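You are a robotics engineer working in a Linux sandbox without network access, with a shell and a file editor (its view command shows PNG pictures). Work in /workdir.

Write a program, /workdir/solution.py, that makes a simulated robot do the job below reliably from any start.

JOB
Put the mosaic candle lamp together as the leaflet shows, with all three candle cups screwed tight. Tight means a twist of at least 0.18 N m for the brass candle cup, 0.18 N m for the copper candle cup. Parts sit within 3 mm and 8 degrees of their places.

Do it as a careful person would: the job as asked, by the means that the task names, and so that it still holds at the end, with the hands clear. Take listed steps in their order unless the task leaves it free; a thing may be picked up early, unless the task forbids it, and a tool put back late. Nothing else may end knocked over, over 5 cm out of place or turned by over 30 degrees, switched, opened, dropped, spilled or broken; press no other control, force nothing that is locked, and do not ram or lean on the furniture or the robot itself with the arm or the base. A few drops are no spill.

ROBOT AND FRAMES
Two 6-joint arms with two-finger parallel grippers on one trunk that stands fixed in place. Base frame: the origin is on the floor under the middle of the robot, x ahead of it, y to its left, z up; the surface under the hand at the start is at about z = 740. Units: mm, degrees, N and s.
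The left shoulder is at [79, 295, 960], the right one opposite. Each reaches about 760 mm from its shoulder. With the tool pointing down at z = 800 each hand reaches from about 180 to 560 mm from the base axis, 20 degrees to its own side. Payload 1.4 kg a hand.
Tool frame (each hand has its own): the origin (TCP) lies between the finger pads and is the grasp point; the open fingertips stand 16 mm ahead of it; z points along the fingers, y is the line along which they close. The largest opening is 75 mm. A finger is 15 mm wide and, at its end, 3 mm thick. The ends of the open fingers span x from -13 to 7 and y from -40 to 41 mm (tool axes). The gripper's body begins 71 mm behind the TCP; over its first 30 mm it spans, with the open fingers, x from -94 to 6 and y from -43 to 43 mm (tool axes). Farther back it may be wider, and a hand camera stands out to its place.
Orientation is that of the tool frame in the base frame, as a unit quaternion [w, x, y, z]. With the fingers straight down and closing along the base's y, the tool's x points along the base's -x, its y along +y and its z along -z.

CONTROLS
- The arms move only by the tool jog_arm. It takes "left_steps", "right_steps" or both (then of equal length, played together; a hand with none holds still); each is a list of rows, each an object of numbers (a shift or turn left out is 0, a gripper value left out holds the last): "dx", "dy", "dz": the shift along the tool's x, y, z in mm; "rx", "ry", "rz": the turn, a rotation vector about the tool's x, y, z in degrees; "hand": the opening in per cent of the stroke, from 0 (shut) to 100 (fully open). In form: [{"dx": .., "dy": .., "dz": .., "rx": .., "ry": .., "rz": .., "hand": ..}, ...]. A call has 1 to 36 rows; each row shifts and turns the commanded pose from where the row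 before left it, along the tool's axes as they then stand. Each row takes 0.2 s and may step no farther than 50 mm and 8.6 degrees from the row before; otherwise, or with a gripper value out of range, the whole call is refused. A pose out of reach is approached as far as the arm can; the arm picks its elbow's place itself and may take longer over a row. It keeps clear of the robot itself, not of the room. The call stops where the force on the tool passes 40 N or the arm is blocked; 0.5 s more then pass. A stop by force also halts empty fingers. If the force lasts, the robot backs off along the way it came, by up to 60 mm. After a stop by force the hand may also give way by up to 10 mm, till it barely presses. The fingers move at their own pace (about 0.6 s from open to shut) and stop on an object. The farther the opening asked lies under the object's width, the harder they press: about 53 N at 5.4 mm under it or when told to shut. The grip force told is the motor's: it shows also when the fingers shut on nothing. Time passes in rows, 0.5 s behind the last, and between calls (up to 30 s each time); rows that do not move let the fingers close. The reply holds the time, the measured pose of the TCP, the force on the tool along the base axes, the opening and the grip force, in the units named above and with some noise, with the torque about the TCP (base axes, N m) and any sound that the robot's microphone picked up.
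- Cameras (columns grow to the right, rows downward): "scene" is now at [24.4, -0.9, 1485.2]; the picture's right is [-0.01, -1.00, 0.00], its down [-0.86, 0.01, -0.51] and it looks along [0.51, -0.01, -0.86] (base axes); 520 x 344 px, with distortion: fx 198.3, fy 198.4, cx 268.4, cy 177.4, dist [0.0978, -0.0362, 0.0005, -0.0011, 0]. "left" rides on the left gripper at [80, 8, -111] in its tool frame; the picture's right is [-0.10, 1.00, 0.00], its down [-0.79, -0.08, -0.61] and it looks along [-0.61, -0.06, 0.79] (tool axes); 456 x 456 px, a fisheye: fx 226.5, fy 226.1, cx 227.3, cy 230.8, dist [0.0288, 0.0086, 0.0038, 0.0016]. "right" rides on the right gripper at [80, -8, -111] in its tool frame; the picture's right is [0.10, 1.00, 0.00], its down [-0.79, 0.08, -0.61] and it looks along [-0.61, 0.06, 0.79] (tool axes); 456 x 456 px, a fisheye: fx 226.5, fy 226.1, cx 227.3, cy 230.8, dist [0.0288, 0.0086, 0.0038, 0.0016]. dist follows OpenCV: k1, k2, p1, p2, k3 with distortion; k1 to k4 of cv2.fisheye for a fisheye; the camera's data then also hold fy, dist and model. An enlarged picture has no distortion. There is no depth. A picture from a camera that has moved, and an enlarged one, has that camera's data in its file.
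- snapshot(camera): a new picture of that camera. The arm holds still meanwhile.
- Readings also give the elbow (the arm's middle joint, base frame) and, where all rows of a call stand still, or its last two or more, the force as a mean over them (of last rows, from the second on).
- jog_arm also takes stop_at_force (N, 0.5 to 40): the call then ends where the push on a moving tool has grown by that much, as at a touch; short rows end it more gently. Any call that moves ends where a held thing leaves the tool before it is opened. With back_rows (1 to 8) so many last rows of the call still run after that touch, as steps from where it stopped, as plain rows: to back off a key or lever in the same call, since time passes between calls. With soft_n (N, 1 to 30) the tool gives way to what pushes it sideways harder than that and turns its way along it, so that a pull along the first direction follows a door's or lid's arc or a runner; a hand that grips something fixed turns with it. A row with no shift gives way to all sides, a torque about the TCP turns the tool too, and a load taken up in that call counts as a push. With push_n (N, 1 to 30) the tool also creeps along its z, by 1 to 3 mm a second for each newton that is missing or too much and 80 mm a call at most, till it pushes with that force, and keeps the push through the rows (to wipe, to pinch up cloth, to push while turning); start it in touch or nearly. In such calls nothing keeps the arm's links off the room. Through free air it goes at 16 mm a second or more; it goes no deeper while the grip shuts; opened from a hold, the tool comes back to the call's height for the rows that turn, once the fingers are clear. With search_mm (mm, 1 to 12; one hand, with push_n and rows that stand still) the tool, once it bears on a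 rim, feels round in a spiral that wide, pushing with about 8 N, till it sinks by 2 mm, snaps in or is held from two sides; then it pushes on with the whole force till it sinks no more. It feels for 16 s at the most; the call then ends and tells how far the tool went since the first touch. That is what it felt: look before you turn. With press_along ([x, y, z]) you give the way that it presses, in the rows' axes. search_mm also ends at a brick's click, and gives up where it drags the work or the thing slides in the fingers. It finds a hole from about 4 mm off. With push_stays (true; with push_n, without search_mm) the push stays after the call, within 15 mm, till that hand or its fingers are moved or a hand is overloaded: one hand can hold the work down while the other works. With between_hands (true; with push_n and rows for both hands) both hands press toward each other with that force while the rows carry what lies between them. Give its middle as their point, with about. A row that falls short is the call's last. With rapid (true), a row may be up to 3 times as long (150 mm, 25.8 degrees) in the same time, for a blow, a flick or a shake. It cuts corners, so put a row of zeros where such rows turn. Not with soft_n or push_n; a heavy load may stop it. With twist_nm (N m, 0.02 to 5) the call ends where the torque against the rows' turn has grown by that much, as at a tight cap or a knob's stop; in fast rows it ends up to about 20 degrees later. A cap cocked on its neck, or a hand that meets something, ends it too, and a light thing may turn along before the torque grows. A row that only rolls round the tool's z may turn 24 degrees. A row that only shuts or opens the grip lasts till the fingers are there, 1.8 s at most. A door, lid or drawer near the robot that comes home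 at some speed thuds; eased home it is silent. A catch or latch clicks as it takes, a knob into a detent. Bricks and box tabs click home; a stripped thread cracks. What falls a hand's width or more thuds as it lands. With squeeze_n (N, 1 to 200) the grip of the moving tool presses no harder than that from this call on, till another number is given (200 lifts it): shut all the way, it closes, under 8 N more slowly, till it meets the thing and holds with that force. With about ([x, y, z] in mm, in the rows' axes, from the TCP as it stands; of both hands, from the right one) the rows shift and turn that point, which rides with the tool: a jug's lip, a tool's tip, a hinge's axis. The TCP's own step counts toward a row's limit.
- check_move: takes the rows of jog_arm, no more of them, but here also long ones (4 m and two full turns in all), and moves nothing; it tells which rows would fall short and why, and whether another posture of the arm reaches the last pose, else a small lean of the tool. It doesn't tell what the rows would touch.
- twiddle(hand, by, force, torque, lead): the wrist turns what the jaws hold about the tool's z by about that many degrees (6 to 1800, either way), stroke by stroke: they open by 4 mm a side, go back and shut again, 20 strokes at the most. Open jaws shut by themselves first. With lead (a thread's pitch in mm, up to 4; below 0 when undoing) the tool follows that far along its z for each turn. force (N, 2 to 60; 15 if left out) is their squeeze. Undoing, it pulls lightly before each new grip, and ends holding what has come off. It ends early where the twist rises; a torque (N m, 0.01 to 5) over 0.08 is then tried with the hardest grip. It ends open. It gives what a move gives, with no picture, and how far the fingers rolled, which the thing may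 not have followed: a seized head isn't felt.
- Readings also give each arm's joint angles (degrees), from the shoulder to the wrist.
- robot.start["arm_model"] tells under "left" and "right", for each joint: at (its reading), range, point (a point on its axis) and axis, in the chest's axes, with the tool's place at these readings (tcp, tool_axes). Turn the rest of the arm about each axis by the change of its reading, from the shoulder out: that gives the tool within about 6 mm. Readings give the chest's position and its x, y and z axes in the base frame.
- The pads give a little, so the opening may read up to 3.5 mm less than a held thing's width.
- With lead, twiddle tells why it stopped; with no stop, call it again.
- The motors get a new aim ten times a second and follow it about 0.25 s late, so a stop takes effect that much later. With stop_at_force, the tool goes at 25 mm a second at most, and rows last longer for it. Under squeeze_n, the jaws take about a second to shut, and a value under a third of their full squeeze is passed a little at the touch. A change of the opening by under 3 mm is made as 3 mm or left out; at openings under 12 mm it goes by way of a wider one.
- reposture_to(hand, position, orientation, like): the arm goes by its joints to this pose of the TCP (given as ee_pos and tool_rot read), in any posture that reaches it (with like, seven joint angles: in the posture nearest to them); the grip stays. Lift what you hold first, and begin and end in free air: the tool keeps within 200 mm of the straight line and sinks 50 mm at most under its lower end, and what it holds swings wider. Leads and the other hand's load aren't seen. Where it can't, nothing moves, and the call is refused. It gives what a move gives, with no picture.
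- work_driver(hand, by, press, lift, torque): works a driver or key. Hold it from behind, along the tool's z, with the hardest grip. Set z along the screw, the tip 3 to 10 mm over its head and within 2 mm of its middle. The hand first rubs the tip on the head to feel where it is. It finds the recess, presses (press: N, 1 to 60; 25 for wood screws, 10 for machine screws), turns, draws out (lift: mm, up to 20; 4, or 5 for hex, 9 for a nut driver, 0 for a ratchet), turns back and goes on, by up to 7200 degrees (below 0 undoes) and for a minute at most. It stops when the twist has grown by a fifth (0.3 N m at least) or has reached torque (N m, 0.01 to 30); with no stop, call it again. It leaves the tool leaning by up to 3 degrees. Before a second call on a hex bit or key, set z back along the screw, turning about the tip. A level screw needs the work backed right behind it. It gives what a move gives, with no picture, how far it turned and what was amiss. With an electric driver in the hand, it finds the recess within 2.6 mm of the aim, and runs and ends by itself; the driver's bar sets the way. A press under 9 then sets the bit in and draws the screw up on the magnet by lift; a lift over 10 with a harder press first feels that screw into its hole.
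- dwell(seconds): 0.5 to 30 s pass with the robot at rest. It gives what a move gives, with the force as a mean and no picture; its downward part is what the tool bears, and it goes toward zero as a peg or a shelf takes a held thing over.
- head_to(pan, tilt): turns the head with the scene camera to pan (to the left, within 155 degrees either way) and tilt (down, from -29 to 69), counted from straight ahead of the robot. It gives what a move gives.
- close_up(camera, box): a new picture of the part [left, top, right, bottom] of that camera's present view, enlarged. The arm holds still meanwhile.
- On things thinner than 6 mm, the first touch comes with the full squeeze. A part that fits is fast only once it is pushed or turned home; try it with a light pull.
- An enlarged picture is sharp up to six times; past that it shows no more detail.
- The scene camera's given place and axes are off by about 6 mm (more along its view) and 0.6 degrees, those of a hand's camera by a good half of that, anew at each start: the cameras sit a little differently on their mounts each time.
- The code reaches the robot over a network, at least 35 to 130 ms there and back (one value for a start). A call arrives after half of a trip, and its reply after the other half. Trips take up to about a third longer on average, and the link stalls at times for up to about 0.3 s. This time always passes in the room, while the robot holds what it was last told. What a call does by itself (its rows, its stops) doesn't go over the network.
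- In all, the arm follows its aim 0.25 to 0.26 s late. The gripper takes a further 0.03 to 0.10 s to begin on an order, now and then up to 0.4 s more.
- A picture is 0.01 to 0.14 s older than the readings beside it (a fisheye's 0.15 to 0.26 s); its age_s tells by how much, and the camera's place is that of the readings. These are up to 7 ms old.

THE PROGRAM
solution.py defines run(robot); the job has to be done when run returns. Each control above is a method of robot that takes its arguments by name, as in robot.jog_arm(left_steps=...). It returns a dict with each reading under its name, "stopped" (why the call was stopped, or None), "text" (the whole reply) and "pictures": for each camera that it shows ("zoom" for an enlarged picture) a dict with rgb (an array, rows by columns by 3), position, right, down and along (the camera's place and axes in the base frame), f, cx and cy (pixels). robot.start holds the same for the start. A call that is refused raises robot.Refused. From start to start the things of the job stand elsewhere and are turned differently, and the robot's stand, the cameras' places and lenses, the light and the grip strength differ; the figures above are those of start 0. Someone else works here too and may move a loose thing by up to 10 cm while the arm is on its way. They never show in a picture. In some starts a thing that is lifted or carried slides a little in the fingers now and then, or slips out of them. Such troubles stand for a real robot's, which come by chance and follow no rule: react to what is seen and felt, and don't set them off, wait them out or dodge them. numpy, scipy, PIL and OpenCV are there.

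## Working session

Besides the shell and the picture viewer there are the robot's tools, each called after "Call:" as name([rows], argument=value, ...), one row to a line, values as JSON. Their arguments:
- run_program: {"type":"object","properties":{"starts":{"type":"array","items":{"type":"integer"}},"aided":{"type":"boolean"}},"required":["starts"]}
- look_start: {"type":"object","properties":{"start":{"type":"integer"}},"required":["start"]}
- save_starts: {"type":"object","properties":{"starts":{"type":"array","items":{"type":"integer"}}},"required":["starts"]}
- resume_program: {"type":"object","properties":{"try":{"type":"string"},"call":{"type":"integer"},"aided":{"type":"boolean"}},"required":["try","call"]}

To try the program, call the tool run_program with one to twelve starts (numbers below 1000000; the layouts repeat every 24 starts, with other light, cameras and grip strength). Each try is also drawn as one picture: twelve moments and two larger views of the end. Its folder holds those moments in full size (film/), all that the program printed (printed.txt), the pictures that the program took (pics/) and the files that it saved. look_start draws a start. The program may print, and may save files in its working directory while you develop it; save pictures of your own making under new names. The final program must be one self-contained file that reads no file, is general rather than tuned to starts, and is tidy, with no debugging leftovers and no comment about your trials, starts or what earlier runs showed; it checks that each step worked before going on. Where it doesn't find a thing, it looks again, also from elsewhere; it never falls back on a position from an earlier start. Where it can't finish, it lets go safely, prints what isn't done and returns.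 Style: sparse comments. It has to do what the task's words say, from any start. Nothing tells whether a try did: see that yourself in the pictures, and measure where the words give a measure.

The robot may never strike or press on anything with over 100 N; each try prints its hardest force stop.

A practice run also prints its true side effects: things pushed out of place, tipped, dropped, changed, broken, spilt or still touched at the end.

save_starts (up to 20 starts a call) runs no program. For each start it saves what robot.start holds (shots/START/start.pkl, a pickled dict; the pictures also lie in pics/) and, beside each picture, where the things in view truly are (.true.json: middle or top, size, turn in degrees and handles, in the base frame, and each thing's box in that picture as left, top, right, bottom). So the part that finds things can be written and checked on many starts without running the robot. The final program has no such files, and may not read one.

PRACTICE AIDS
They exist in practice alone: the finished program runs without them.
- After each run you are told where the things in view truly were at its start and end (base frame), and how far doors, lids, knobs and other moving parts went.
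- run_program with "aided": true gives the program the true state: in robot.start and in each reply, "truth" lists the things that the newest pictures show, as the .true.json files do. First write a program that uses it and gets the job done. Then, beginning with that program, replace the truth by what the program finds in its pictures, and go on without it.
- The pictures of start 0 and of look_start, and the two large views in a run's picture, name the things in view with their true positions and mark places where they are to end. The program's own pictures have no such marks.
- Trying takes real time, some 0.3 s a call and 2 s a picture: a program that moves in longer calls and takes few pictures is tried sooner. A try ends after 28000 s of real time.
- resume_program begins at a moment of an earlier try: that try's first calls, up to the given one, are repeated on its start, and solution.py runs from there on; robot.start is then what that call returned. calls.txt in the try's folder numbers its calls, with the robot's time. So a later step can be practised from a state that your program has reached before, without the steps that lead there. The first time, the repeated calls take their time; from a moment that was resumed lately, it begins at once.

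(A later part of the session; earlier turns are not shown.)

View /tmp/a.png

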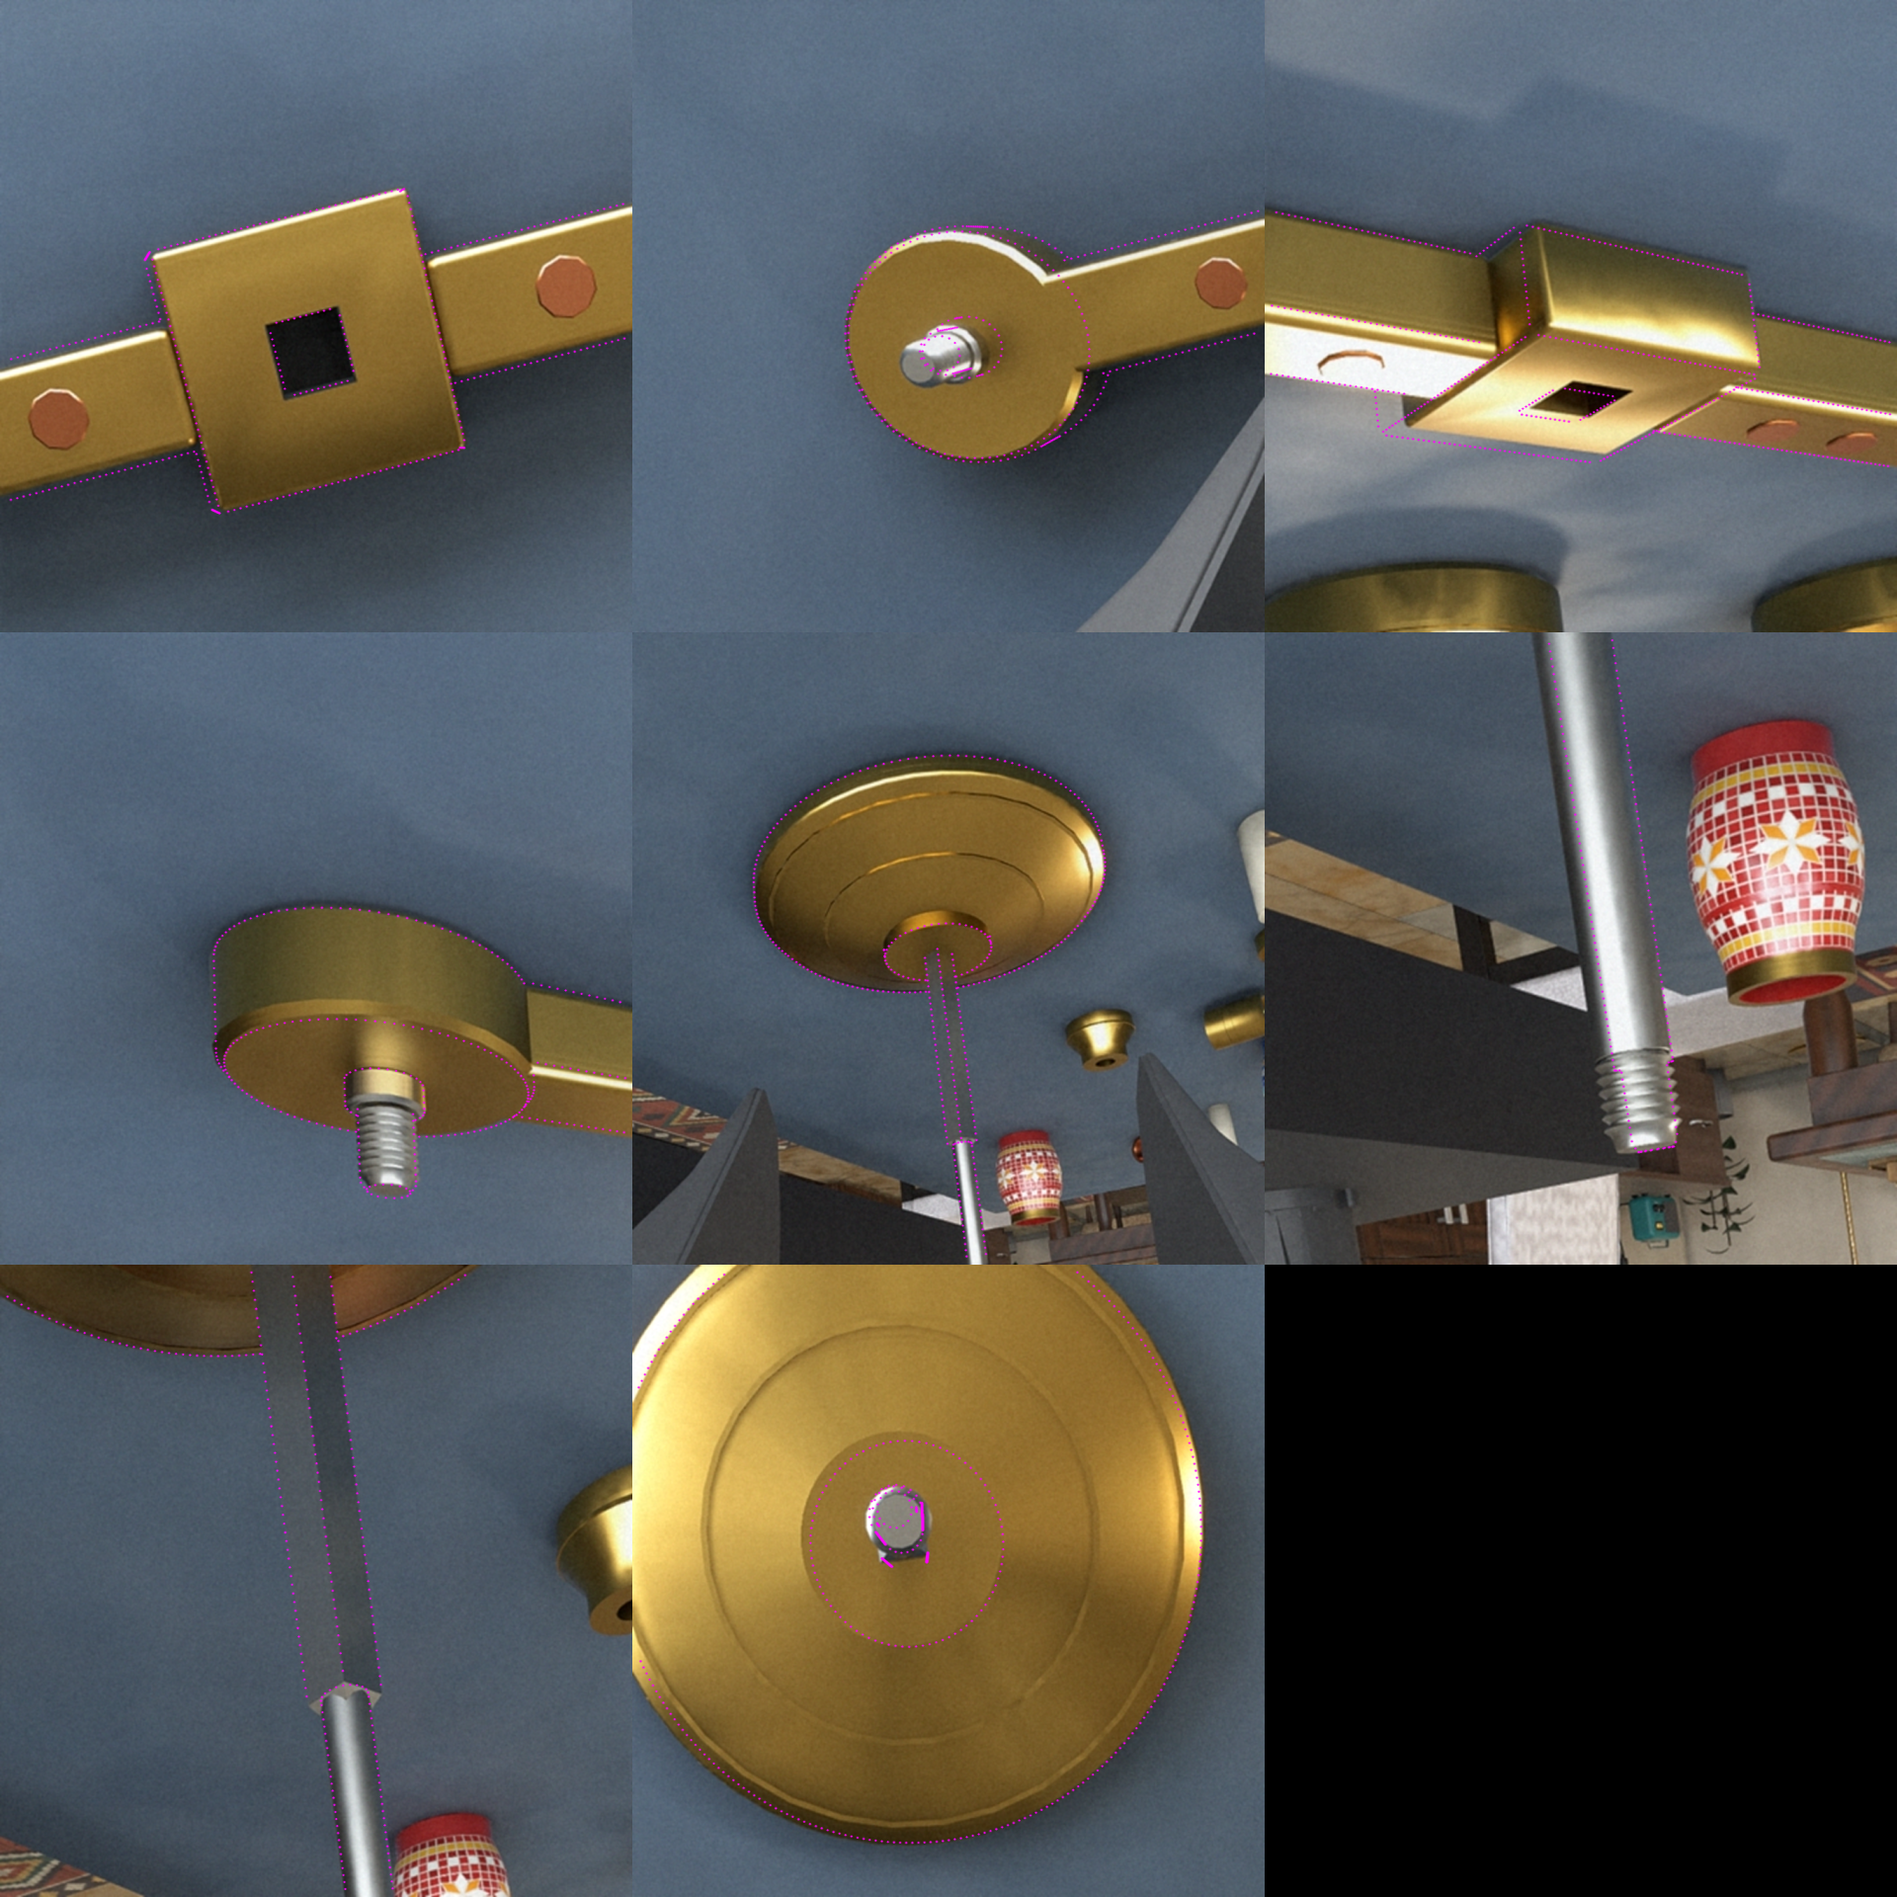

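```bash
cd /workdir; ls; ls src dev runs; cat src/10_base.py src/20_shapes.py
```

```text
dev
pics
runs
shots
solution.py
src
start0
dev:
__pycache__
cam_008_start17.pkl
cam_008_start2.pkl
cam_009_start17.pkl
cam_009_start4.pkl
camfit.py
errfit.py
kin.py
lib.py
mock.py
mont.py
prof.pkl
rig.py
shapefit.py
shapes0.py
vis0.py

runs:
002_start1
003_start1
004_start1
005_start3
006_start1
007_start12
007_start17
007_start2
007_start4
008_start17
008_start2
008_start4
009_start17
009_start4

src:
10_base.py
20_shapes.py
30_vision.py
"""Assembles the mosaic candle lamp with two soft arms, guided by the cameras."""
import cv2
import numpy as np
from scipy.spatial import ConvexHull
from scipy.spatial.transform import Rotation

TABLE = 740.0
SIDE = {"left": 1, "right": -1}
EX, EY, EZ = np.eye(3)
rad, deg, norm = np.radians, np.degrees, np.linalg.norm


class Trouble(Exception):
    """A step did not work; it may be tried again."""


# ---------------------------------------------------------------- poses (4 x 4)

def unit(v):
    return v / (norm(v, axis=-1, keepdims=True) + 1e-12)


def pose(p=(0, 0, 0), R=np.eye(3)):
    p, R = np.asarray(p, float), np.asarray(R, float)
    T = np.zeros(np.broadcast_shapes(p.shape[:-1], R.shape[:-2]) + (4, 4))
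    T[..., :3, :3], T[..., :3, 3], T[..., 3, 3] = R, p, 1
    return T


def spin(axis, angle):
    """Turn about the x, y or z axis (0, 1, 2), in radians."""
    c, s = np.cos(angle), np.sin(angle)
    T = np.tile(np.eye(4), np.shape(angle) + (1, 1))
    i, j = (axis + 1) % 3, (axis + 2) % 3
    T[..., i, i], T[..., i, j], T[..., j, i], T[..., j, j] = c, -s, s, c
    return T


def inv(T):
    R = np.swapaxes(T[..., :3, :3], -1, -2)
    return pose(-(R @ T[..., :3, 3:])[..., 0], R)


def apply(T, X):
    return np.asarray(X, float) @ np.swapaxes(T[..., :3, :3], -1, -2) + (T[..., None, :3, 3] if T.ndim > 2 else T[:3, 3])


def rotvec(T):
    return Rotation.from_matrix(T[..., :3, :3]).as_rotvec()


def nudge(x, pivot):
    """Motion that turns by x[3:] about the pivot and shifts by x[:3]."""
    R = Rotation.from_rotvec(x[3:]).as_matrix()
    return pose(pivot + x[:3] - R @ pivot, R)


def twist(T, pivot):
    return np.r_[apply(T, pivot) - pivot, rotvec(T)]


def between(A, B, t):
    t = np.asarray(t, float)[..., None]
    return pose(A[:3, 3] + t * (B - A)[:3, 3], A[:3, :3] @ Rotation.from_rotvec(t * rotvec(inv(A) @ B)).as_matrix())


def swing(a, b):
    """Shortest rotation vector from direction a to direction b."""
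    return unit(np.cross(a, b)) * np.arccos(np.clip(a @ b, -1, 1))


def lean(T):
    return deg(np.arccos(np.clip(T[2, 2], -1, 1)))


def heading(v):
    return np.arctan2(v[..., 1], v[..., 0])


def wrap(a, period=2 * np.pi):
    return (a + period / 2) % period - period / 2


def up(z):
    return pose(np.multiply.outer(z, EZ))


# ---------------------------------------------------------------- arm kinematics

Q_LOW, Q_HIGH = rad([-148, -88, 2, -88, 2, -118]), rad([173, 118, 175, 88, 178, 118])
UPPER_ARM, FOREARM, ELBOW_BEND = 264.0, np.hypot(245, 60), np.arctan2(60, 245)
TOOL = pose([166.3, 0, -44]) @ spin(1, np.pi / 2)
DOWN = spin(1, np.pi)


def shoulder(side):
    return np.array([60.0, 300 * side, 960])


def frames(side, q):
    """Frames of the six joints, then of the tool."""
    F = [pose(shoulder(side)) @ spin(2, -side * q[..., 0])]
    for offset, axis, angle in (([20, 0, 0], 1, q[..., 1]), ([0, 0, UPPER_ARM], 1, q[..., 2] - np.pi / 2),
                                ([245, 0, 60], 1, q[..., 3]), ([74, 0, 0], 2, side * (q[..., 4] - np.pi / 2)),
                                ([0, 0, 0], 0, -side * q[..., 5])):
        F.append(F[-1] @ pose(offset) @ spin(axis, angle))
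    return F + [F[-1] @ TOOL]


def joints(side, T):
    """Joint angles for tool poses, and the room left to the nearest limit in degrees."""
    x, y, z = (T[..., :3, k] for k in range(3))
    w = T[..., :3, 3] - 44 * x - 166.3 * z - shoulder(side)
    pan = heading(w)
    c, s = np.cos(pan), np.sin(pan)
    pitch = np.arctan2(-z[..., 2], z[..., 0] * c + z[..., 1] * s)
    yaw = np.arcsin(np.clip(z[..., 1] * c - z[..., 0] * s, -1, 1))
    out, high = np.hypot(w[..., 0], w[..., 1]) - 20 - 74 * np.cos(pitch), w[..., 2] + 74 * np.sin(pitch)
    cos = (out ** 2 + high ** 2 - UPPER_ARM ** 2 - FOREARM ** 2) / (2 * UPPER_ARM * FOREARM)
    bend = np.arccos(np.clip(cos, -1, 1))
    lift = np.arctan2(out, high) - np.arctan2(FOREARM * np.sin(bend), UPPER_ARM + FOREARM * np.cos(bend))
    top = np.stack([np.sin(pitch) * c, np.sin(pitch) * s, np.cos(pitch)], -1)
    roll = np.arctan2(-(y * top).sum(-1), -(x * top).sum(-1))
    elbow = bend + ELBOW_BEND
    q = np.stack([-side * pan, lift, elbow, pitch + np.pi / 2 - lift - elbow, np.pi / 2 + side * yaw, side * roll], -1)
    room = deg(np.minimum(q - Q_LOW, Q_HIGH - q).min(-1))
    return q, np.minimum(room, np.minimum(deg(bend) - 10, 25 + 100 * (1 - cos)) - 1000 * np.maximum(cos - 1, 0))


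def aimed(yaw, tilt):
    """Tool attitude: fingers down, then swung toward the heading yaw by tilt."""
    return spin(2, yaw) @ spin(1, -tilt) @ DOWN


# ---------------------------------------------------------------- shapes

class Lathe:
    """Turned part. The outline runs anticlockwise in (radius, height, mark); a mark of 1 is a
    ring that shows, 0 shows only on the silhouette, -1 is never relied on."""

    def __init__(self, *outline):
        outline = np.array(outline, float)
        self.P, self.mark = outline[:, :2], outline[:, 2]
        step = np.roll(self.P, -1, 0) - self.P
        self.length, self.normal = norm(step, axis=1), unit(step[:, ::-1] * [1, -1])
        (_, z0), (r, z1) = self.P.min(0), self.P.max(0)
        self.low, self.high = np.array([-r, -r, z0]), np.array([r, r, z1])
        grid = np.zeros((int((z1 - z0) * 5) + 12, int(r * 5) + 12), np.uint8)
        cv2.fillPoly(grid, [np.round((self.P - [0, z0 - 1]) * 80).astype(np.int32)], 1, shift=4)
        self.grid = cv2.erode(grid, np.ones((3, 3), np.uint8)) > 0

    def inside(self, X):
        i = ((X[..., 2] - self.low[2] + 1) * 5 + .5).astype(int).clip(0, self.grid.shape[0] - 1)
        j = (np.hypot(X[..., 0], X[..., 1]) * 5 + .5).astype(int).clip(0, self.grid.shape[1] - 1)
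        return self.grid[i, j]

    def edges(self, eye, step):
        """Points and tangents of the rings and silhouette lines seen from the eye."""
        away, toward = np.hypot(eye[0], eye[1]) + 1e-9, heading(eye)
        out = [np.zeros((0, 6))]
        for i, (r, z) in enumerate(self.P):
            n, m, j = self.normal[i], self.normal[i - 1], (i + 1) % len(self.P)
            if r > 1 and self.mark[i] >= 0:
                a = np.linspace(0, 2 * np.pi, max(16, int(2 * np.pi * r / step)), endpoint=False)
                u = away * np.cos(a - toward) - r
                f, g = n[0] * u + n[1] * (eye[2] - z) > 0, m[0] * u + m[1] * (eye[2] - z) > 0
                a = a[f | g if self.mark[i] else f ^ g]
                out.append(np.c_[r * np.cos(a), r * np.sin(a), 0 * a + z, -np.sin(a), np.cos(a), 0 * a])
            if n[0] > .05 and max(self.mark[i], self.mark[j]) >= 0:
                cos = (r - n[1] * (eye[2] - z) / n[0]) / away
                count = int(self.length[i] / step + .5)
                if abs(cos) < .97 and count:
                    rr, zz = (self.P[i] + np.outer((np.arange(count) + .5) / count, self.P[j] - self.P[i])).T
                    for a in (toward + np.arccos(cos), toward - np.arccos(cos)):
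                        along = [-n[1] * np.cos(a), -n[1] * np.sin(a), n[0]]
                        out.append(np.c_[rr * np.cos(a), rr * np.sin(a), zz, np.tile(along, (count, 1))])
        return np.vstack(out)


class Block:
    """Box, maybe with a square hole down its middle; axes names the directions of its useful edges."""

    def __init__(self, low, high, hole=0, axes=(0, 1, 2)):
        self.low, self.high, self.hole, self.axes = np.array(low, float), np.array(high, float), hole, axes

    def inside(self, X):
        solid = ((X > self.low + .25) & (X < self.high - .25)).all(-1)
        return solid & (np.abs(X[..., :2]).max(-1) > self.hole + .25) if self.hole else solid

    def edges(self, eye, step):
        boxes = [(self.low, self.high, self.axes)]
        if self.hole:
            boxes.append((np.r_[-self.hole, -self.hole, self.high[2]], np.r_[self.hole, self.hole, self.high[2]], (0, 1)))
        out = []
        for low, high, axes in boxes:
            for k in axes:
                i, j = (k + 1) % 3, (k + 2) % 3
                count = max(2, int((high - low)[k] / step))
                for a in {low[i], high[i]}:
                    for b in {low[j], high[j]}:
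                        line = np.zeros((count, 6))
                        line[:, i], line[:, j], line[:, 3 + k] = a, b, 1
                        line[:, k] = np.linspace(low[k] + 1, high[k] - 1, count)
                        out.append(line)
        return np.vstack(out)


def hides(shape, X, eye):
    """Which points lie behind the shape, both in the shape's frame."""
    d = unit(eye - X) + 1e-9
    a, b = (shape.low - X) / d, (shape.high - X) / d
    near, far = np.maximum(np.minimum(a, b).max(1), .5), np.minimum(np.maximum(a, b).min(1), norm(eye - X, axis=1))
    hit = far > near
    t = near[hit, None] + (far - near)[hit, None] * np.linspace(0, 1, 48)
    hit[hit] = shape.inside(X[hit, None] + d[hit, None] * t[..., None]).any(1)
    return hit


ARM_REACH = 95.0
HERE = np.eye(4)
BAR_END = Lathe((0, 0, 0), (16, 0, 0), (16, 11, 0), (15.3, 12, 1), (0, 12, 0))
STUD = Lathe((0, 12, -1), (4, 12, 0), (4, 15, 0), (2.8, 15, -1), (2.8, 24, 0), (2.2, 25, 1), (0, 25, 0))
FOOT_BASE = Lathe((0, 0, 0), (72, 0, 0), (72, 7, 0), (68, 11.5, 0), (45, 19, 0), (22, 25, 0), (22, 30, 1), (0, 30, 0))
ROD_SQUARE = Block((-4, -4, 30), (4, 4, 112), axes=(2,))
ROD_ROUND = Lathe((0, 112, -1), (3.6, 112, 0), (3.6, 163, 0), (2.8, 163, -1), (2.8, 172, 0), (2.2, 173, 1), (0, 173, 0))
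SHAPES = {
    "foot": [(FOOT_BASE, HERE), (ROD_SQUARE, HERE), (ROD_ROUND, HERE)],
    "bell": [(Lathe((6, 0, 1), (21, 0, 0), (21, 7, 0), (21.8, 8.5, 0), (21, 9.3, 1), (13.5, 18.5, 0), (14, 26, 1), (6, 26, 1)), HERE)],
    "ball": [(Lathe((6, 0, 1), (13, 0, 0), (21.5, 8, 0), (22.7, 10.5, 1), (25, 16, 0), (25, 28, 0), (22.7, 33.5, 1), (21.5, 36, 1),
                    (13, 44, 1), (6, 44, 1)), HERE)],
    "bar": [(Block((-16, -16, 0), (16, 16, 12), hole=4.4), HERE)]
    + [(Block((x, -8, 0), (x + 65, 8, 10), axes=(0,)), HERE) for x in (-81, 16)]
    + [(shape, pose([x, 0, 0])) for x in (-ARM_REACH, ARM_REACH) for shape in (BAR_END, STUD)],
    "column": [(Lathe((4.2, 0, 1), (14, 0, 0), (14, 9, 1), (9.2, 14, 1), (9.2, 31, 0), (14, 36, 0), (14, 45, 1), (4.2, 45, 1)), HERE)],
    "pan": [(Lathe((4.2, 0, 0), (29, 0, 0), (29.5, 10.5, 0), (30.1, 11.2, 0), (29.3, 12, 0), (27.2, 12, 0), (26.3, 2.5, -1), (4.2, 2.5, 1)), HERE)],
    "cup": [(Lathe((3.3, 0, 1), (13, 0, 1), (13, 30, 0), (14, 34, 1), (10, 34, 1), (10, 16, -1), (3.3, 16, -1)), HERE)],
    "candle": [(Lathe((0, 0, 0), (9.1, 0, 0), (9.1, 39.5, 0), (.7, 43.5, -1), (.7, 48, 0), (0, 48, 0)), HERE)],
    "shade": [(Lathe((21, 0, 0), (24, 0, 0), (24, 10, 0), (27.5, 21, 0), (30, 34, 0), (29.5, 44, 0), (27, 57, 0), (22.5, 72, 0),
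                     (22.6, 80, 1), (18.3, 80, 1), (22, 40, -1)), HERE)],
}
```

```bash
cd /workdir; cat src/30_vision.py dev/lib.py dev/rig.py dev/mock.py
```

```text
# ---------------------------------------------------------------- fitting shapes to pictures

COLOUR_AXES = np.array([[1, 0, -1], [-.65, 1.3, -.65], [.2, .2, .2]], np.float32).T
FINGER = np.array([(x, y, z) for x, z, thick in ((6, 9, 3), (-6, 9, 3), (7, -10, 7), (7, -70, 27), (-94, -70, 27), (-40, -35, 14))
                   for y in (0, thick)], float)
HOUSING = np.array([(x, y, z) for x in (-94, 7) for y in (-60, 60) for z in (-70, -200)], float)


def sample(image, U):
    U = U.astype(np.float32)
    return cv2.remap(image, U[..., 0], U[..., 1], cv2.INTER_LINEAR, borderMode=cv2.BORDER_REPLICATE)


def hull_planes(corners, margin):
    planes = ConvexHull(corners).equations
    return planes[:, :3], planes[:, 3] - margin


class View:
    """A picture with its camera; screens are convex bodies (the own gripper) that hide what lies behind."""

    def __init__(self, picture, frame=HERE, screens=()):
        self.picture, self.rgb, self.screens = picture, picture["rgb"], screens
        u, _, v = np.linalg.svd(np.c_[picture["right"], picture["down"], picture["along"]])
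        self.T = frame @ pose(picture["position"], u @ v)
        self.f, self.middle = picture["f"], np.array([picture["cx"], picture["cy"]])
        self.size = np.array(self.rgb.shape[1::-1])
        self.layers = {}

    @property
    def eye(self):
        return self.T[:3, 3]

    def layer(self, blur):
        if blur not in self.layers:
            self.layers[blur] = cv2.GaussianBlur(self.rgb.astype(np.float32), (0, 0), blur) @ COLOUR_AXES
        return self.layers[blur]

    def project(self, X):
        v = (X - self.eye) @ self.T[:3, :3]
        model, k = self.picture.get("model"), self.picture.get("dist")
        if model == "fisheye":
            a = np.arctan2(norm(v[..., :2], axis=-1), v[..., 2])[..., None]
            flat = unit(v[..., :2]) * a * np.polyval([*k[::-1], 1], a * a)
        else:
            flat = v[..., :2] / np.maximum(v[..., 2:], 1)
            if model == "radial":
                flat = flat * np.polyval([k[1], k[0], 1], np.minimum((flat ** 2).sum(-1, keepdims=True), 2.6))
        return flat * [self.f, self.picture.get("fy", self.f)] + self.middle

    def shows(self, X, border=4):
        U = self.project(X)
        seen = ((U > border) & (U < self.size - border)).all(-1)
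        if self.picture.get("model") == "fisheye":
            seen &= norm(U - self.middle, axis=-1) < 215
        for normals, offsets in self.screens:
            here, there = X @ normals.T + offsets, normals @ self.eye + offsets
            t = here / (here - there + 1e-12)
            enter = np.where(there < here, t, 0).max(1).clip(0)
            leave = np.where(there > here, t, 1).min(1).clip(max=1)
            seen &= enter >= leave
        return seen

    def probe(self, U, across, reach):
        """Distance to the likeliest edge along each normal, and how clear that edge is."""
        pace = max(1, round(reach / 8))
        k = np.arange(-np.ceil(reach / pace) - 2, np.ceil(reach / pace) + 3) * pace
        line = U[:, None] + across[:, None] * k[:, None]
        along = across[:, None, ::-1] * [1, -1] * pace
        colour = sum(sample(self.layer(.8 * pace), line + along * w) for w in (-1.5, 0, 1.5)) / 3
        light = colour[..., 2].mean(1, keepdims=True) / .6 + 25
        slope, k = norm(colour[:, 2:] - colour[:, :-2], axis=2) / light, k[1:-1]
        peak = (slope[:, 1:-1] >= slope[:, 2:]) & (slope[:, 1:-1] > slope[:, :-2])
        score = np.minimum(slope[:, 1:-1], .3) * peak * np.exp(-1.4 * (k[1:-1] / reach) ** 2)
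        i, j = np.arange(len(U)), score.argmax(1) + 1
        a, b, c = slope[i, j - 1], slope[i, j], slope[i, j + 1]
        offset = k[j] + pace * np.clip(.5 * (a - c) / np.minimum(a - 2 * b + c, -1e-9), -.5, .5)
        return offset, np.clip((b - .02) / .07, 0, 1) * (score.max(1) > 0)

    def slide(self, U, across, reach):
        """Shift of the whole outline, in pixels, that lays it best on the picture's edges."""
        pace = max(1, round(reach / 24))
        F = self.layer(.9 * pace)
        F = F / (cv2.blur(F[..., 2], (6 * pace + 1,) * 2)[..., None] / .6 + 25) * pace / 4
        pick = np.linspace(0, len(U) - 1, min(len(U), 200)).astype(int)
        k = np.arange(-(reach // pace), reach // pace + 1) * pace
        shifts = np.stack(np.meshgrid(k, k), -1).reshape(-1, 2)
        gx, gy = (sample(cv2.Sobel(F, -1, *d), U[pick, None] + shifts) for d in ((1, 0), (0, 1)))
        mx, my = across[pick, 0, None, None], across[pick, 1, None, None]
        score = np.clip(norm(gx * mx + gy * my, axis=2) - norm(gx * my - gy * mx, axis=2), 0, .15).mean(0)
        return shifts[(score * (1 - .15 * (norm(shifts, axis=1) / max(reach, 1)) ** 2)).argmax()]


def solids(kind, T):
    return [(shape, T @ offset) for shape, offset in SHAPES[kind]]


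def outline(view, bodies, others=(), border=4):
    """Edge points and tangents of the bodies that the view should show."""
    out = [np.zeros((0, 6))]
    for shape, T in bodies:
        eye = apply(inv(T), view.eye)
        middle = (shape.low + shape.high) / 2
        span = norm(shape.high - shape.low) / 2 * view.f / max(norm(eye - middle), 30)
        if (np.abs(view.project(apply(T, middle)) - view.size / 2) < view.size / 2 + 2 * span - min(border, 0)).all():
            E = shape.edges(eye, max(.7, 4.5 * norm(eye - middle) / view.f))
            out.append(np.c_[apply(T, E[:, :3]), E[:, 3:] @ T[:3, :3].T])
    E = np.vstack(out)
    E = E[view.shows(E[:, :3], border)]
    for shape, T in [*bodies, *others]:
        back = inv(T)
        E = E[~hides(shape, apply(back, E[:, :3]), apply(back, view.eye))]
    return E


def imaged(view, E):
    U = view.project(E[:, :3])
    return U, unit((view.project(E[:, :3] + .1 * E[:, 3:]) - U)[:, ::-1] * [1, -1])


class Fit:
    """Rigid motion M that lays the bodies on the pictures' edges. The prior is the covariance of
    that motion about the pivot; search is how far off, in mm, the bodies may appear."""

    def __init__(self, views, bodies, pivot, prior, search=0, fixed=(), moving=(), start=HERE):
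        self.M, self.pivot, self.match, self.count = start, np.asarray(pivot, float), 0.0, 0
        self.views, self.bodies, self.fixed, self.moving = views, bodies, fixed, moving
        self.prior = np.linalg.inv(prior if np.ndim(prior) == 2 else np.diag(np.square(prior, dtype=float)))
        self.info = np.zeros((6, 6))
        if search:
            self.jump(views[0], search)
        for stage in ((9, 6), (5, 4), (3, 3)):
            edges = [self.edges(view) for view in views]
            self.count = sum(map(len, edges))
            if self.count < 12:
                return
            for reach in stage:
                self.step(edges, reach)

    def edges(self, view, border=4):
        moved = [[(shape, self.M @ T) for shape, T in group] for group in (self.bodies, self.moving)]
        E, back = outline(view, moved[0], [*moved[1], *self.fixed], border), inv(self.M)
        return np.c_[apply(back, E[:, :3]), E[:, 3:] @ back[:3, :3].T]

    def moved(self, E):
        return np.c_[apply(self.M, E[:, :3]), E[:, 3:] @ self.M[:3, :3].T]

    def jump(self, view, search):
        E = self.moved(self.edges(view, -20))
        if len(E) >= 12:
            scale = np.mean((E[:, :3] - view.eye) @ view.T[:3, 2]) / view.f
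            self.M = pose(view.T[:3, :2] @ view.slide(*imaged(view, E), search / scale) * scale) @ self.M

    def step(self, edges, reach):
        centre, rows = apply(self.M, self.pivot), []
        for view, E in zip(self.views, edges):
            if len(E):
                E = self.moved(E)
                U, across = imaged(view, E)
                J = np.stack([((view.project(E[:, :3] + .01 * a) - U) * across).sum(1) * 100 for a in np.eye(3)], 1)
                rows.append(np.c_[J, np.cross(E[:, :3] - centre, J), np.c_[view.probe(U, across, reach)]])
        rows = np.vstack(rows)
        J, offset, clear = rows[:, :6], rows[:, 6], rows[:, 7]
        x, done = np.zeros(6), twist(self.M, self.pivot)
        for width in (1, .6, .4, .4, .4):
            w = clear / (1 + ((offset - J @ x) / (reach * width)) ** 2) ** 2 * (1.5 / reach) ** 2
            self.info = J.T @ (J * w[:, None])
            x = np.linalg.solve(self.info + self.prior, J.T @ (w * offset) - self.prior @ done)
        self.M = nudge(x, centre) @ self.M
        self.match = float((clear * (np.abs(offset - J @ x) < 1.3)).mean())

    @property
    def cov(self):
        return np.linalg.inv(self.info + self.prior)


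def gripper_screens(tool, gap):
    fingers = [(FINGER + [0, gap / 2, 0]) * [1, s, 1] for s in (1, -1)]
    return [hull_planes(apply(tool, corners), 1.2) for corners in (*fingers, HOUSING)]
import glob,pickle,os,sys
_src=''.join(open(f).read() for f in sorted(glob.glob('/workdir/src/*.py')))
open('/tmp/all_src.py','w').write(_src)
exec(compile(_src,'/tmp/all_src.py','exec'))
np.set_printoptions(precision=2,suppress=True,linewidth=170)
def kind_of(n): return [k for k in ('pan','ball','bell','column','cup','candle','shade','foot','bar') if k in n][0]
def tool_of(r,h):
    w,x,y,z=r[h+'_tool_rot'];return pose(r[h+'_ee_pos'],Rotation.from_quat([x,y,z,w]).as_matrix())
def true_pose(t):
    k=kind_of(t['name']);T=pose([*t['centre'][:2],740.])@spin(2,rad(t['yaw']))
    return T
def draw(v,bodies,others=(),sc=2,im=None,col=(255,0,255)):
    if im is None: im=cv2.resize(v.rgb,None,fx=sc,fy=sc,interpolation=cv2.INTER_CUBIC)
    E=outline(v,bodies,others)
    for u in v.project(E[:,:3]): cv2.circle(im,tuple(np.round(((u+.5)*sc-.5)*16).astype(int)),16,col,-1,cv2.LINE_AA,4)
    return im
def moved(M,B): return [(s,M@T) for s,T in B]
def crop(im,u,n=640):
    x=int(np.clip(u[0]-n/2,0,max(0,im.shape[1]-n)));y=int(np.clip(u[1]-n/2,0,max(0,im.shape[0]-n)));return im[y:y+n,x:x+n]
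def save(ims,f='/tmp/a.png',cols=3):
    h=max(i.shape[0] for i in ims);w=max(i.shape[1] for i in ims);W=np.zeros((h*((len(ims)+cols-1)//cols),w*min(cols,len(ims)),3),np.uint8)
    for k,i in enumerate(ims): W[k//cols*h:k//cols*h+i.shape[0],k%cols*w:k%cols*w+i.shape[1]]=i
    cv2.imwrite(f,W[...,::-1])
def load(run): return pickle.load(open(glob.glob(f'/workdir/runs/{run}*/log.pkl')[0],'rb'))
import numpy as np, pickle, cv2
from kin import *
np.set_printoptions(precision=2,suppress=True,linewidth=170)
def unit(v): v=np.asarray(v,float);return v/np.linalg.norm(v)
def cam_in_tool(h):
    s=SIDE[h]
    right=unit([-0.1*s,0.995,0]);along=unit([-0.61,-0.0612*s,0.79]);along=unit(along-right*(along@right))
    return np.array([80,8*s,-111.]),np.c_[right,np.cross(along,right),along]
def rv(R): return Ro.from_matrix(R).as_rotvec()
def ex(v): return Ro.from_rotvec(v).as_matrix()
DOWN=np.diag([-1.,1,-1])
class Rig:
    def __init__(s,robot):
        s.robot=robot;s.r=robot.start;s.log=[('start',{},robot.start)];s.n=0
    def call(s,name,**k):
        r=getattr(s.robot,name)(**k);s.n+=1
        if 'left_ee_pos' in r: s.r=r
        s.log.append((name,k,r))
        if r.get('stopped'): print(s.n,name,'STOPPED',r['stopped'])
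        return r
    def save(s): pickle.dump(s.log,open('log.pkl','wb'))
    def pose(s,h): return np.array(s.r[h+'_ee_pos']),quat(s.r[h+'_tool_rot'])
    def rows(s,p0,R0,poses):
        out=[]
        for p,R in poses:
            d=R0.T@(p-p0);w=np.degrees(rv(R0.T@R))
            out.append(dict(zip(('dx','dy','dz','rx','ry','rz'),map(float,np.r_[d,w]))));p0,R0=p,R
        return out
    def play(s,h,rows,**k):
        for i in range(0,len(rows),36): r=s.call('jog_arm',**{h+'_steps':rows[i:i+36]},**k)
        return r
    def line(s,h,p,R=None,step=30,hand=None,**k):
        p0,R0=s.pose(h);R=R0 if R is None else R;p=np.asarray(p,float)
        w=rv(R0.T@R);n=int(max(1,np.ceil(np.linalg.norm(p-p0)/step),np.ceil(np.degrees(np.linalg.norm(w))/8)))
        rows=s.rows(p0,R0,[(p0+(p-p0)*t,R0@ex(w*t)) for t in np.arange(1,n+1)/n])
        if hand is not None: rows[0]['hand']=hand
        return s.play(h,rows,**k)
    def joint(s,h,p,R):
        q0=ik(h,*s.pose(h))[0];q1,sl=ik(h,np.asarray(p,float),R)
        assert sl>0 and (q1>LO).all() and (q1<HI).all(),(np.degrees(q1),sl)
        n=1
        while True:
            ps=[fk(h,q0+(q1-q0)*t) for t in np.arange(1,n+1)/n]
            rows=s.rows(*fk(h,q0),ps)
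            if all(np.linalg.norm([r['dx'],r['dy'],r['dz']])<40 and np.linalg.norm([r['rx'],r['ry'],r['rz']])<8.4 for r in rows): break
            n+=1
        return s.play(h,rows)
    def go(s,h,p,R):
        s.joint(h,p,R);s.line(h,p,R)
    def grip(s,h,v,**k): return s.call('jog_arm',**{h+'_steps':[{'hand':v}]},**k)
    def zoom(s,cam,box): return s.call('close_up',camera=cam,box=[int(b) for b in box])['pictures']['zoom']
    def snap(s,cam): return s.call('snapshot',camera=cam)['pictures'][cam]
    def cam(s,h):
        p,R=s.pose(h);c,C=cam_in_tool(h);return p+R@c,R@C
    def zoom_at(s,h,X,half):
        c,C=s.cam(h);v=C.T@(np.asarray(X)-c);th=np.arctan2(np.hypot(v[0],v[1]),v[2])
        uv=np.array([227.3,230.8])+226.5*th*v[:2]/np.hypot(v[0],v[1])
        half=min(half,150);uv=np.clip(uv,half+1,455-half)
        return s.zoom(h,[uv[0]-half,uv[1]-half,uv[0]+half,uv[1]+half])
def tool_R(yaw,tilt):
    return rz(np.radians(yaw))@ry(-np.radians(tilt))@DOWN
def ok(h,p,R,m=3):
    q,sl=ik(h,np.asarray(p,float),R);return sl>2 and (q>LO+np.radians(m)).all() and (q<HI-np.radians(m)).all()
GP=np.array([[0,-40,16],[0,40,16],[-94,-43,-71],[-94,43,-71],[6,43,-71],[6,-43,-71],[105,30,-100],[105,-30,-100],[70,30,-90],[70,-30,-90],[-80,0,-166],[-10,0,-166.]])
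def view(h,X,dist,elev,zmin=835,azim=None,off=(15,20,25,30,35),avoid=None):
    """tool pose whose camera sees X from about that elevation"""
    best=None;c,C=cam_in_tool(h)
    for yaw in range(-180,180,10):
        for tilt in range(-50,91,5):
            R=tool_R(yaw,tilt)
            for o in off:
                d=R@C@[0,-np.sin(np.radians(o)),np.cos(np.radians(o))]
                e=np.degrees(np.arcsin(-d[2]))
                p=np.asarray(X)-dist*d-R@c
                cost=abs(e-elev)+0.1*o
                if azim is not None: cost+=0.5*abs((np.degrees(np.arctan2(d[1],d[0]))-azim+180)%360-180)
                if best is not None and cost>=best[0]: continue
                G=p+GP@R.T
                if G[:,2].min()<zmin or not ok(h,p,R,5): continue
                if avoid is not None and ((np.linalg.norm(G[:,:2]-avoid[:2],axis=1)<70)&(G[:,2]<935)).any(): continue
                best=(cost,p,R,yaw,tilt,o,e)
    return best
import sys,pickle,json,runpy,copy,os
sys.path.insert(0,'/workdir/dev')
from rig import *
class Mock:
    class Refused(Exception): pass
    def __init__(s,n):
        s.start=pickle.load(open(f'/workdir/shots/{n}/start.pkl','rb'));s.start['truth']=json.load(open(f'/workdir/shots/{n}/pics/000_scene.true.json'))['things']
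        s.r={k:v for k,v in s.start.items() if k!='pictures'};s.calls=0
    def reply(s): s.calls+=1;return copy.deepcopy(s.r)
    def jog_arm(s,**k):
        for h in SIDE:
            p,R=np.array(s.r[h+'_ee_pos']),quat(s.r[h+'_tool_rot'])
            for w in k.get(h+'_steps',[]):
                d=[w.get(a,0) for a in ('dx','dy','dz')];t=[w.get(a,0) for a in ('rx','ry','rz')]
                assert np.linalg.norm(d)<=50 and (np.linalg.norm(t)<=8.6 or k.get('rapid') or (t[0]==t[1]==0 and abs(t[2])<=24))
                p=p+R@d;R=R@ex(np.radians(t))
                if not ok(h,p,R,0): print('mock: unreachable',h,p)
                if 'hand' in w: s.r[h+'_finger_gap']=.75*w['hand']
            s.r[h+'_ee_pos']=list(p);x=Ro.from_matrix(R).as_quat();s.r[h+'_tool_rot']=[x[3],*x[:3]]
        return s.reply()
    def snapshot(s,camera): s.calls+=1;return dict(pictures={camera:s.start['pictures'][camera]},truth=s.start['truth'])
    def close_up(s,camera,box): s.calls+=1;return dict(pictures={'zoom':s.start['pictures'][camera]},truth=s.start['truth'])
    def __getattr__(s,n): return lambda **k:s.reply()
if __name__=='__main__':
    os.chdir('/tmp')
    for n in sys.argv[1:]:
        m=Mock(int(n));runpy.run_path('/workdir/solution.py')['run'](m);print(n,m.calls)
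```

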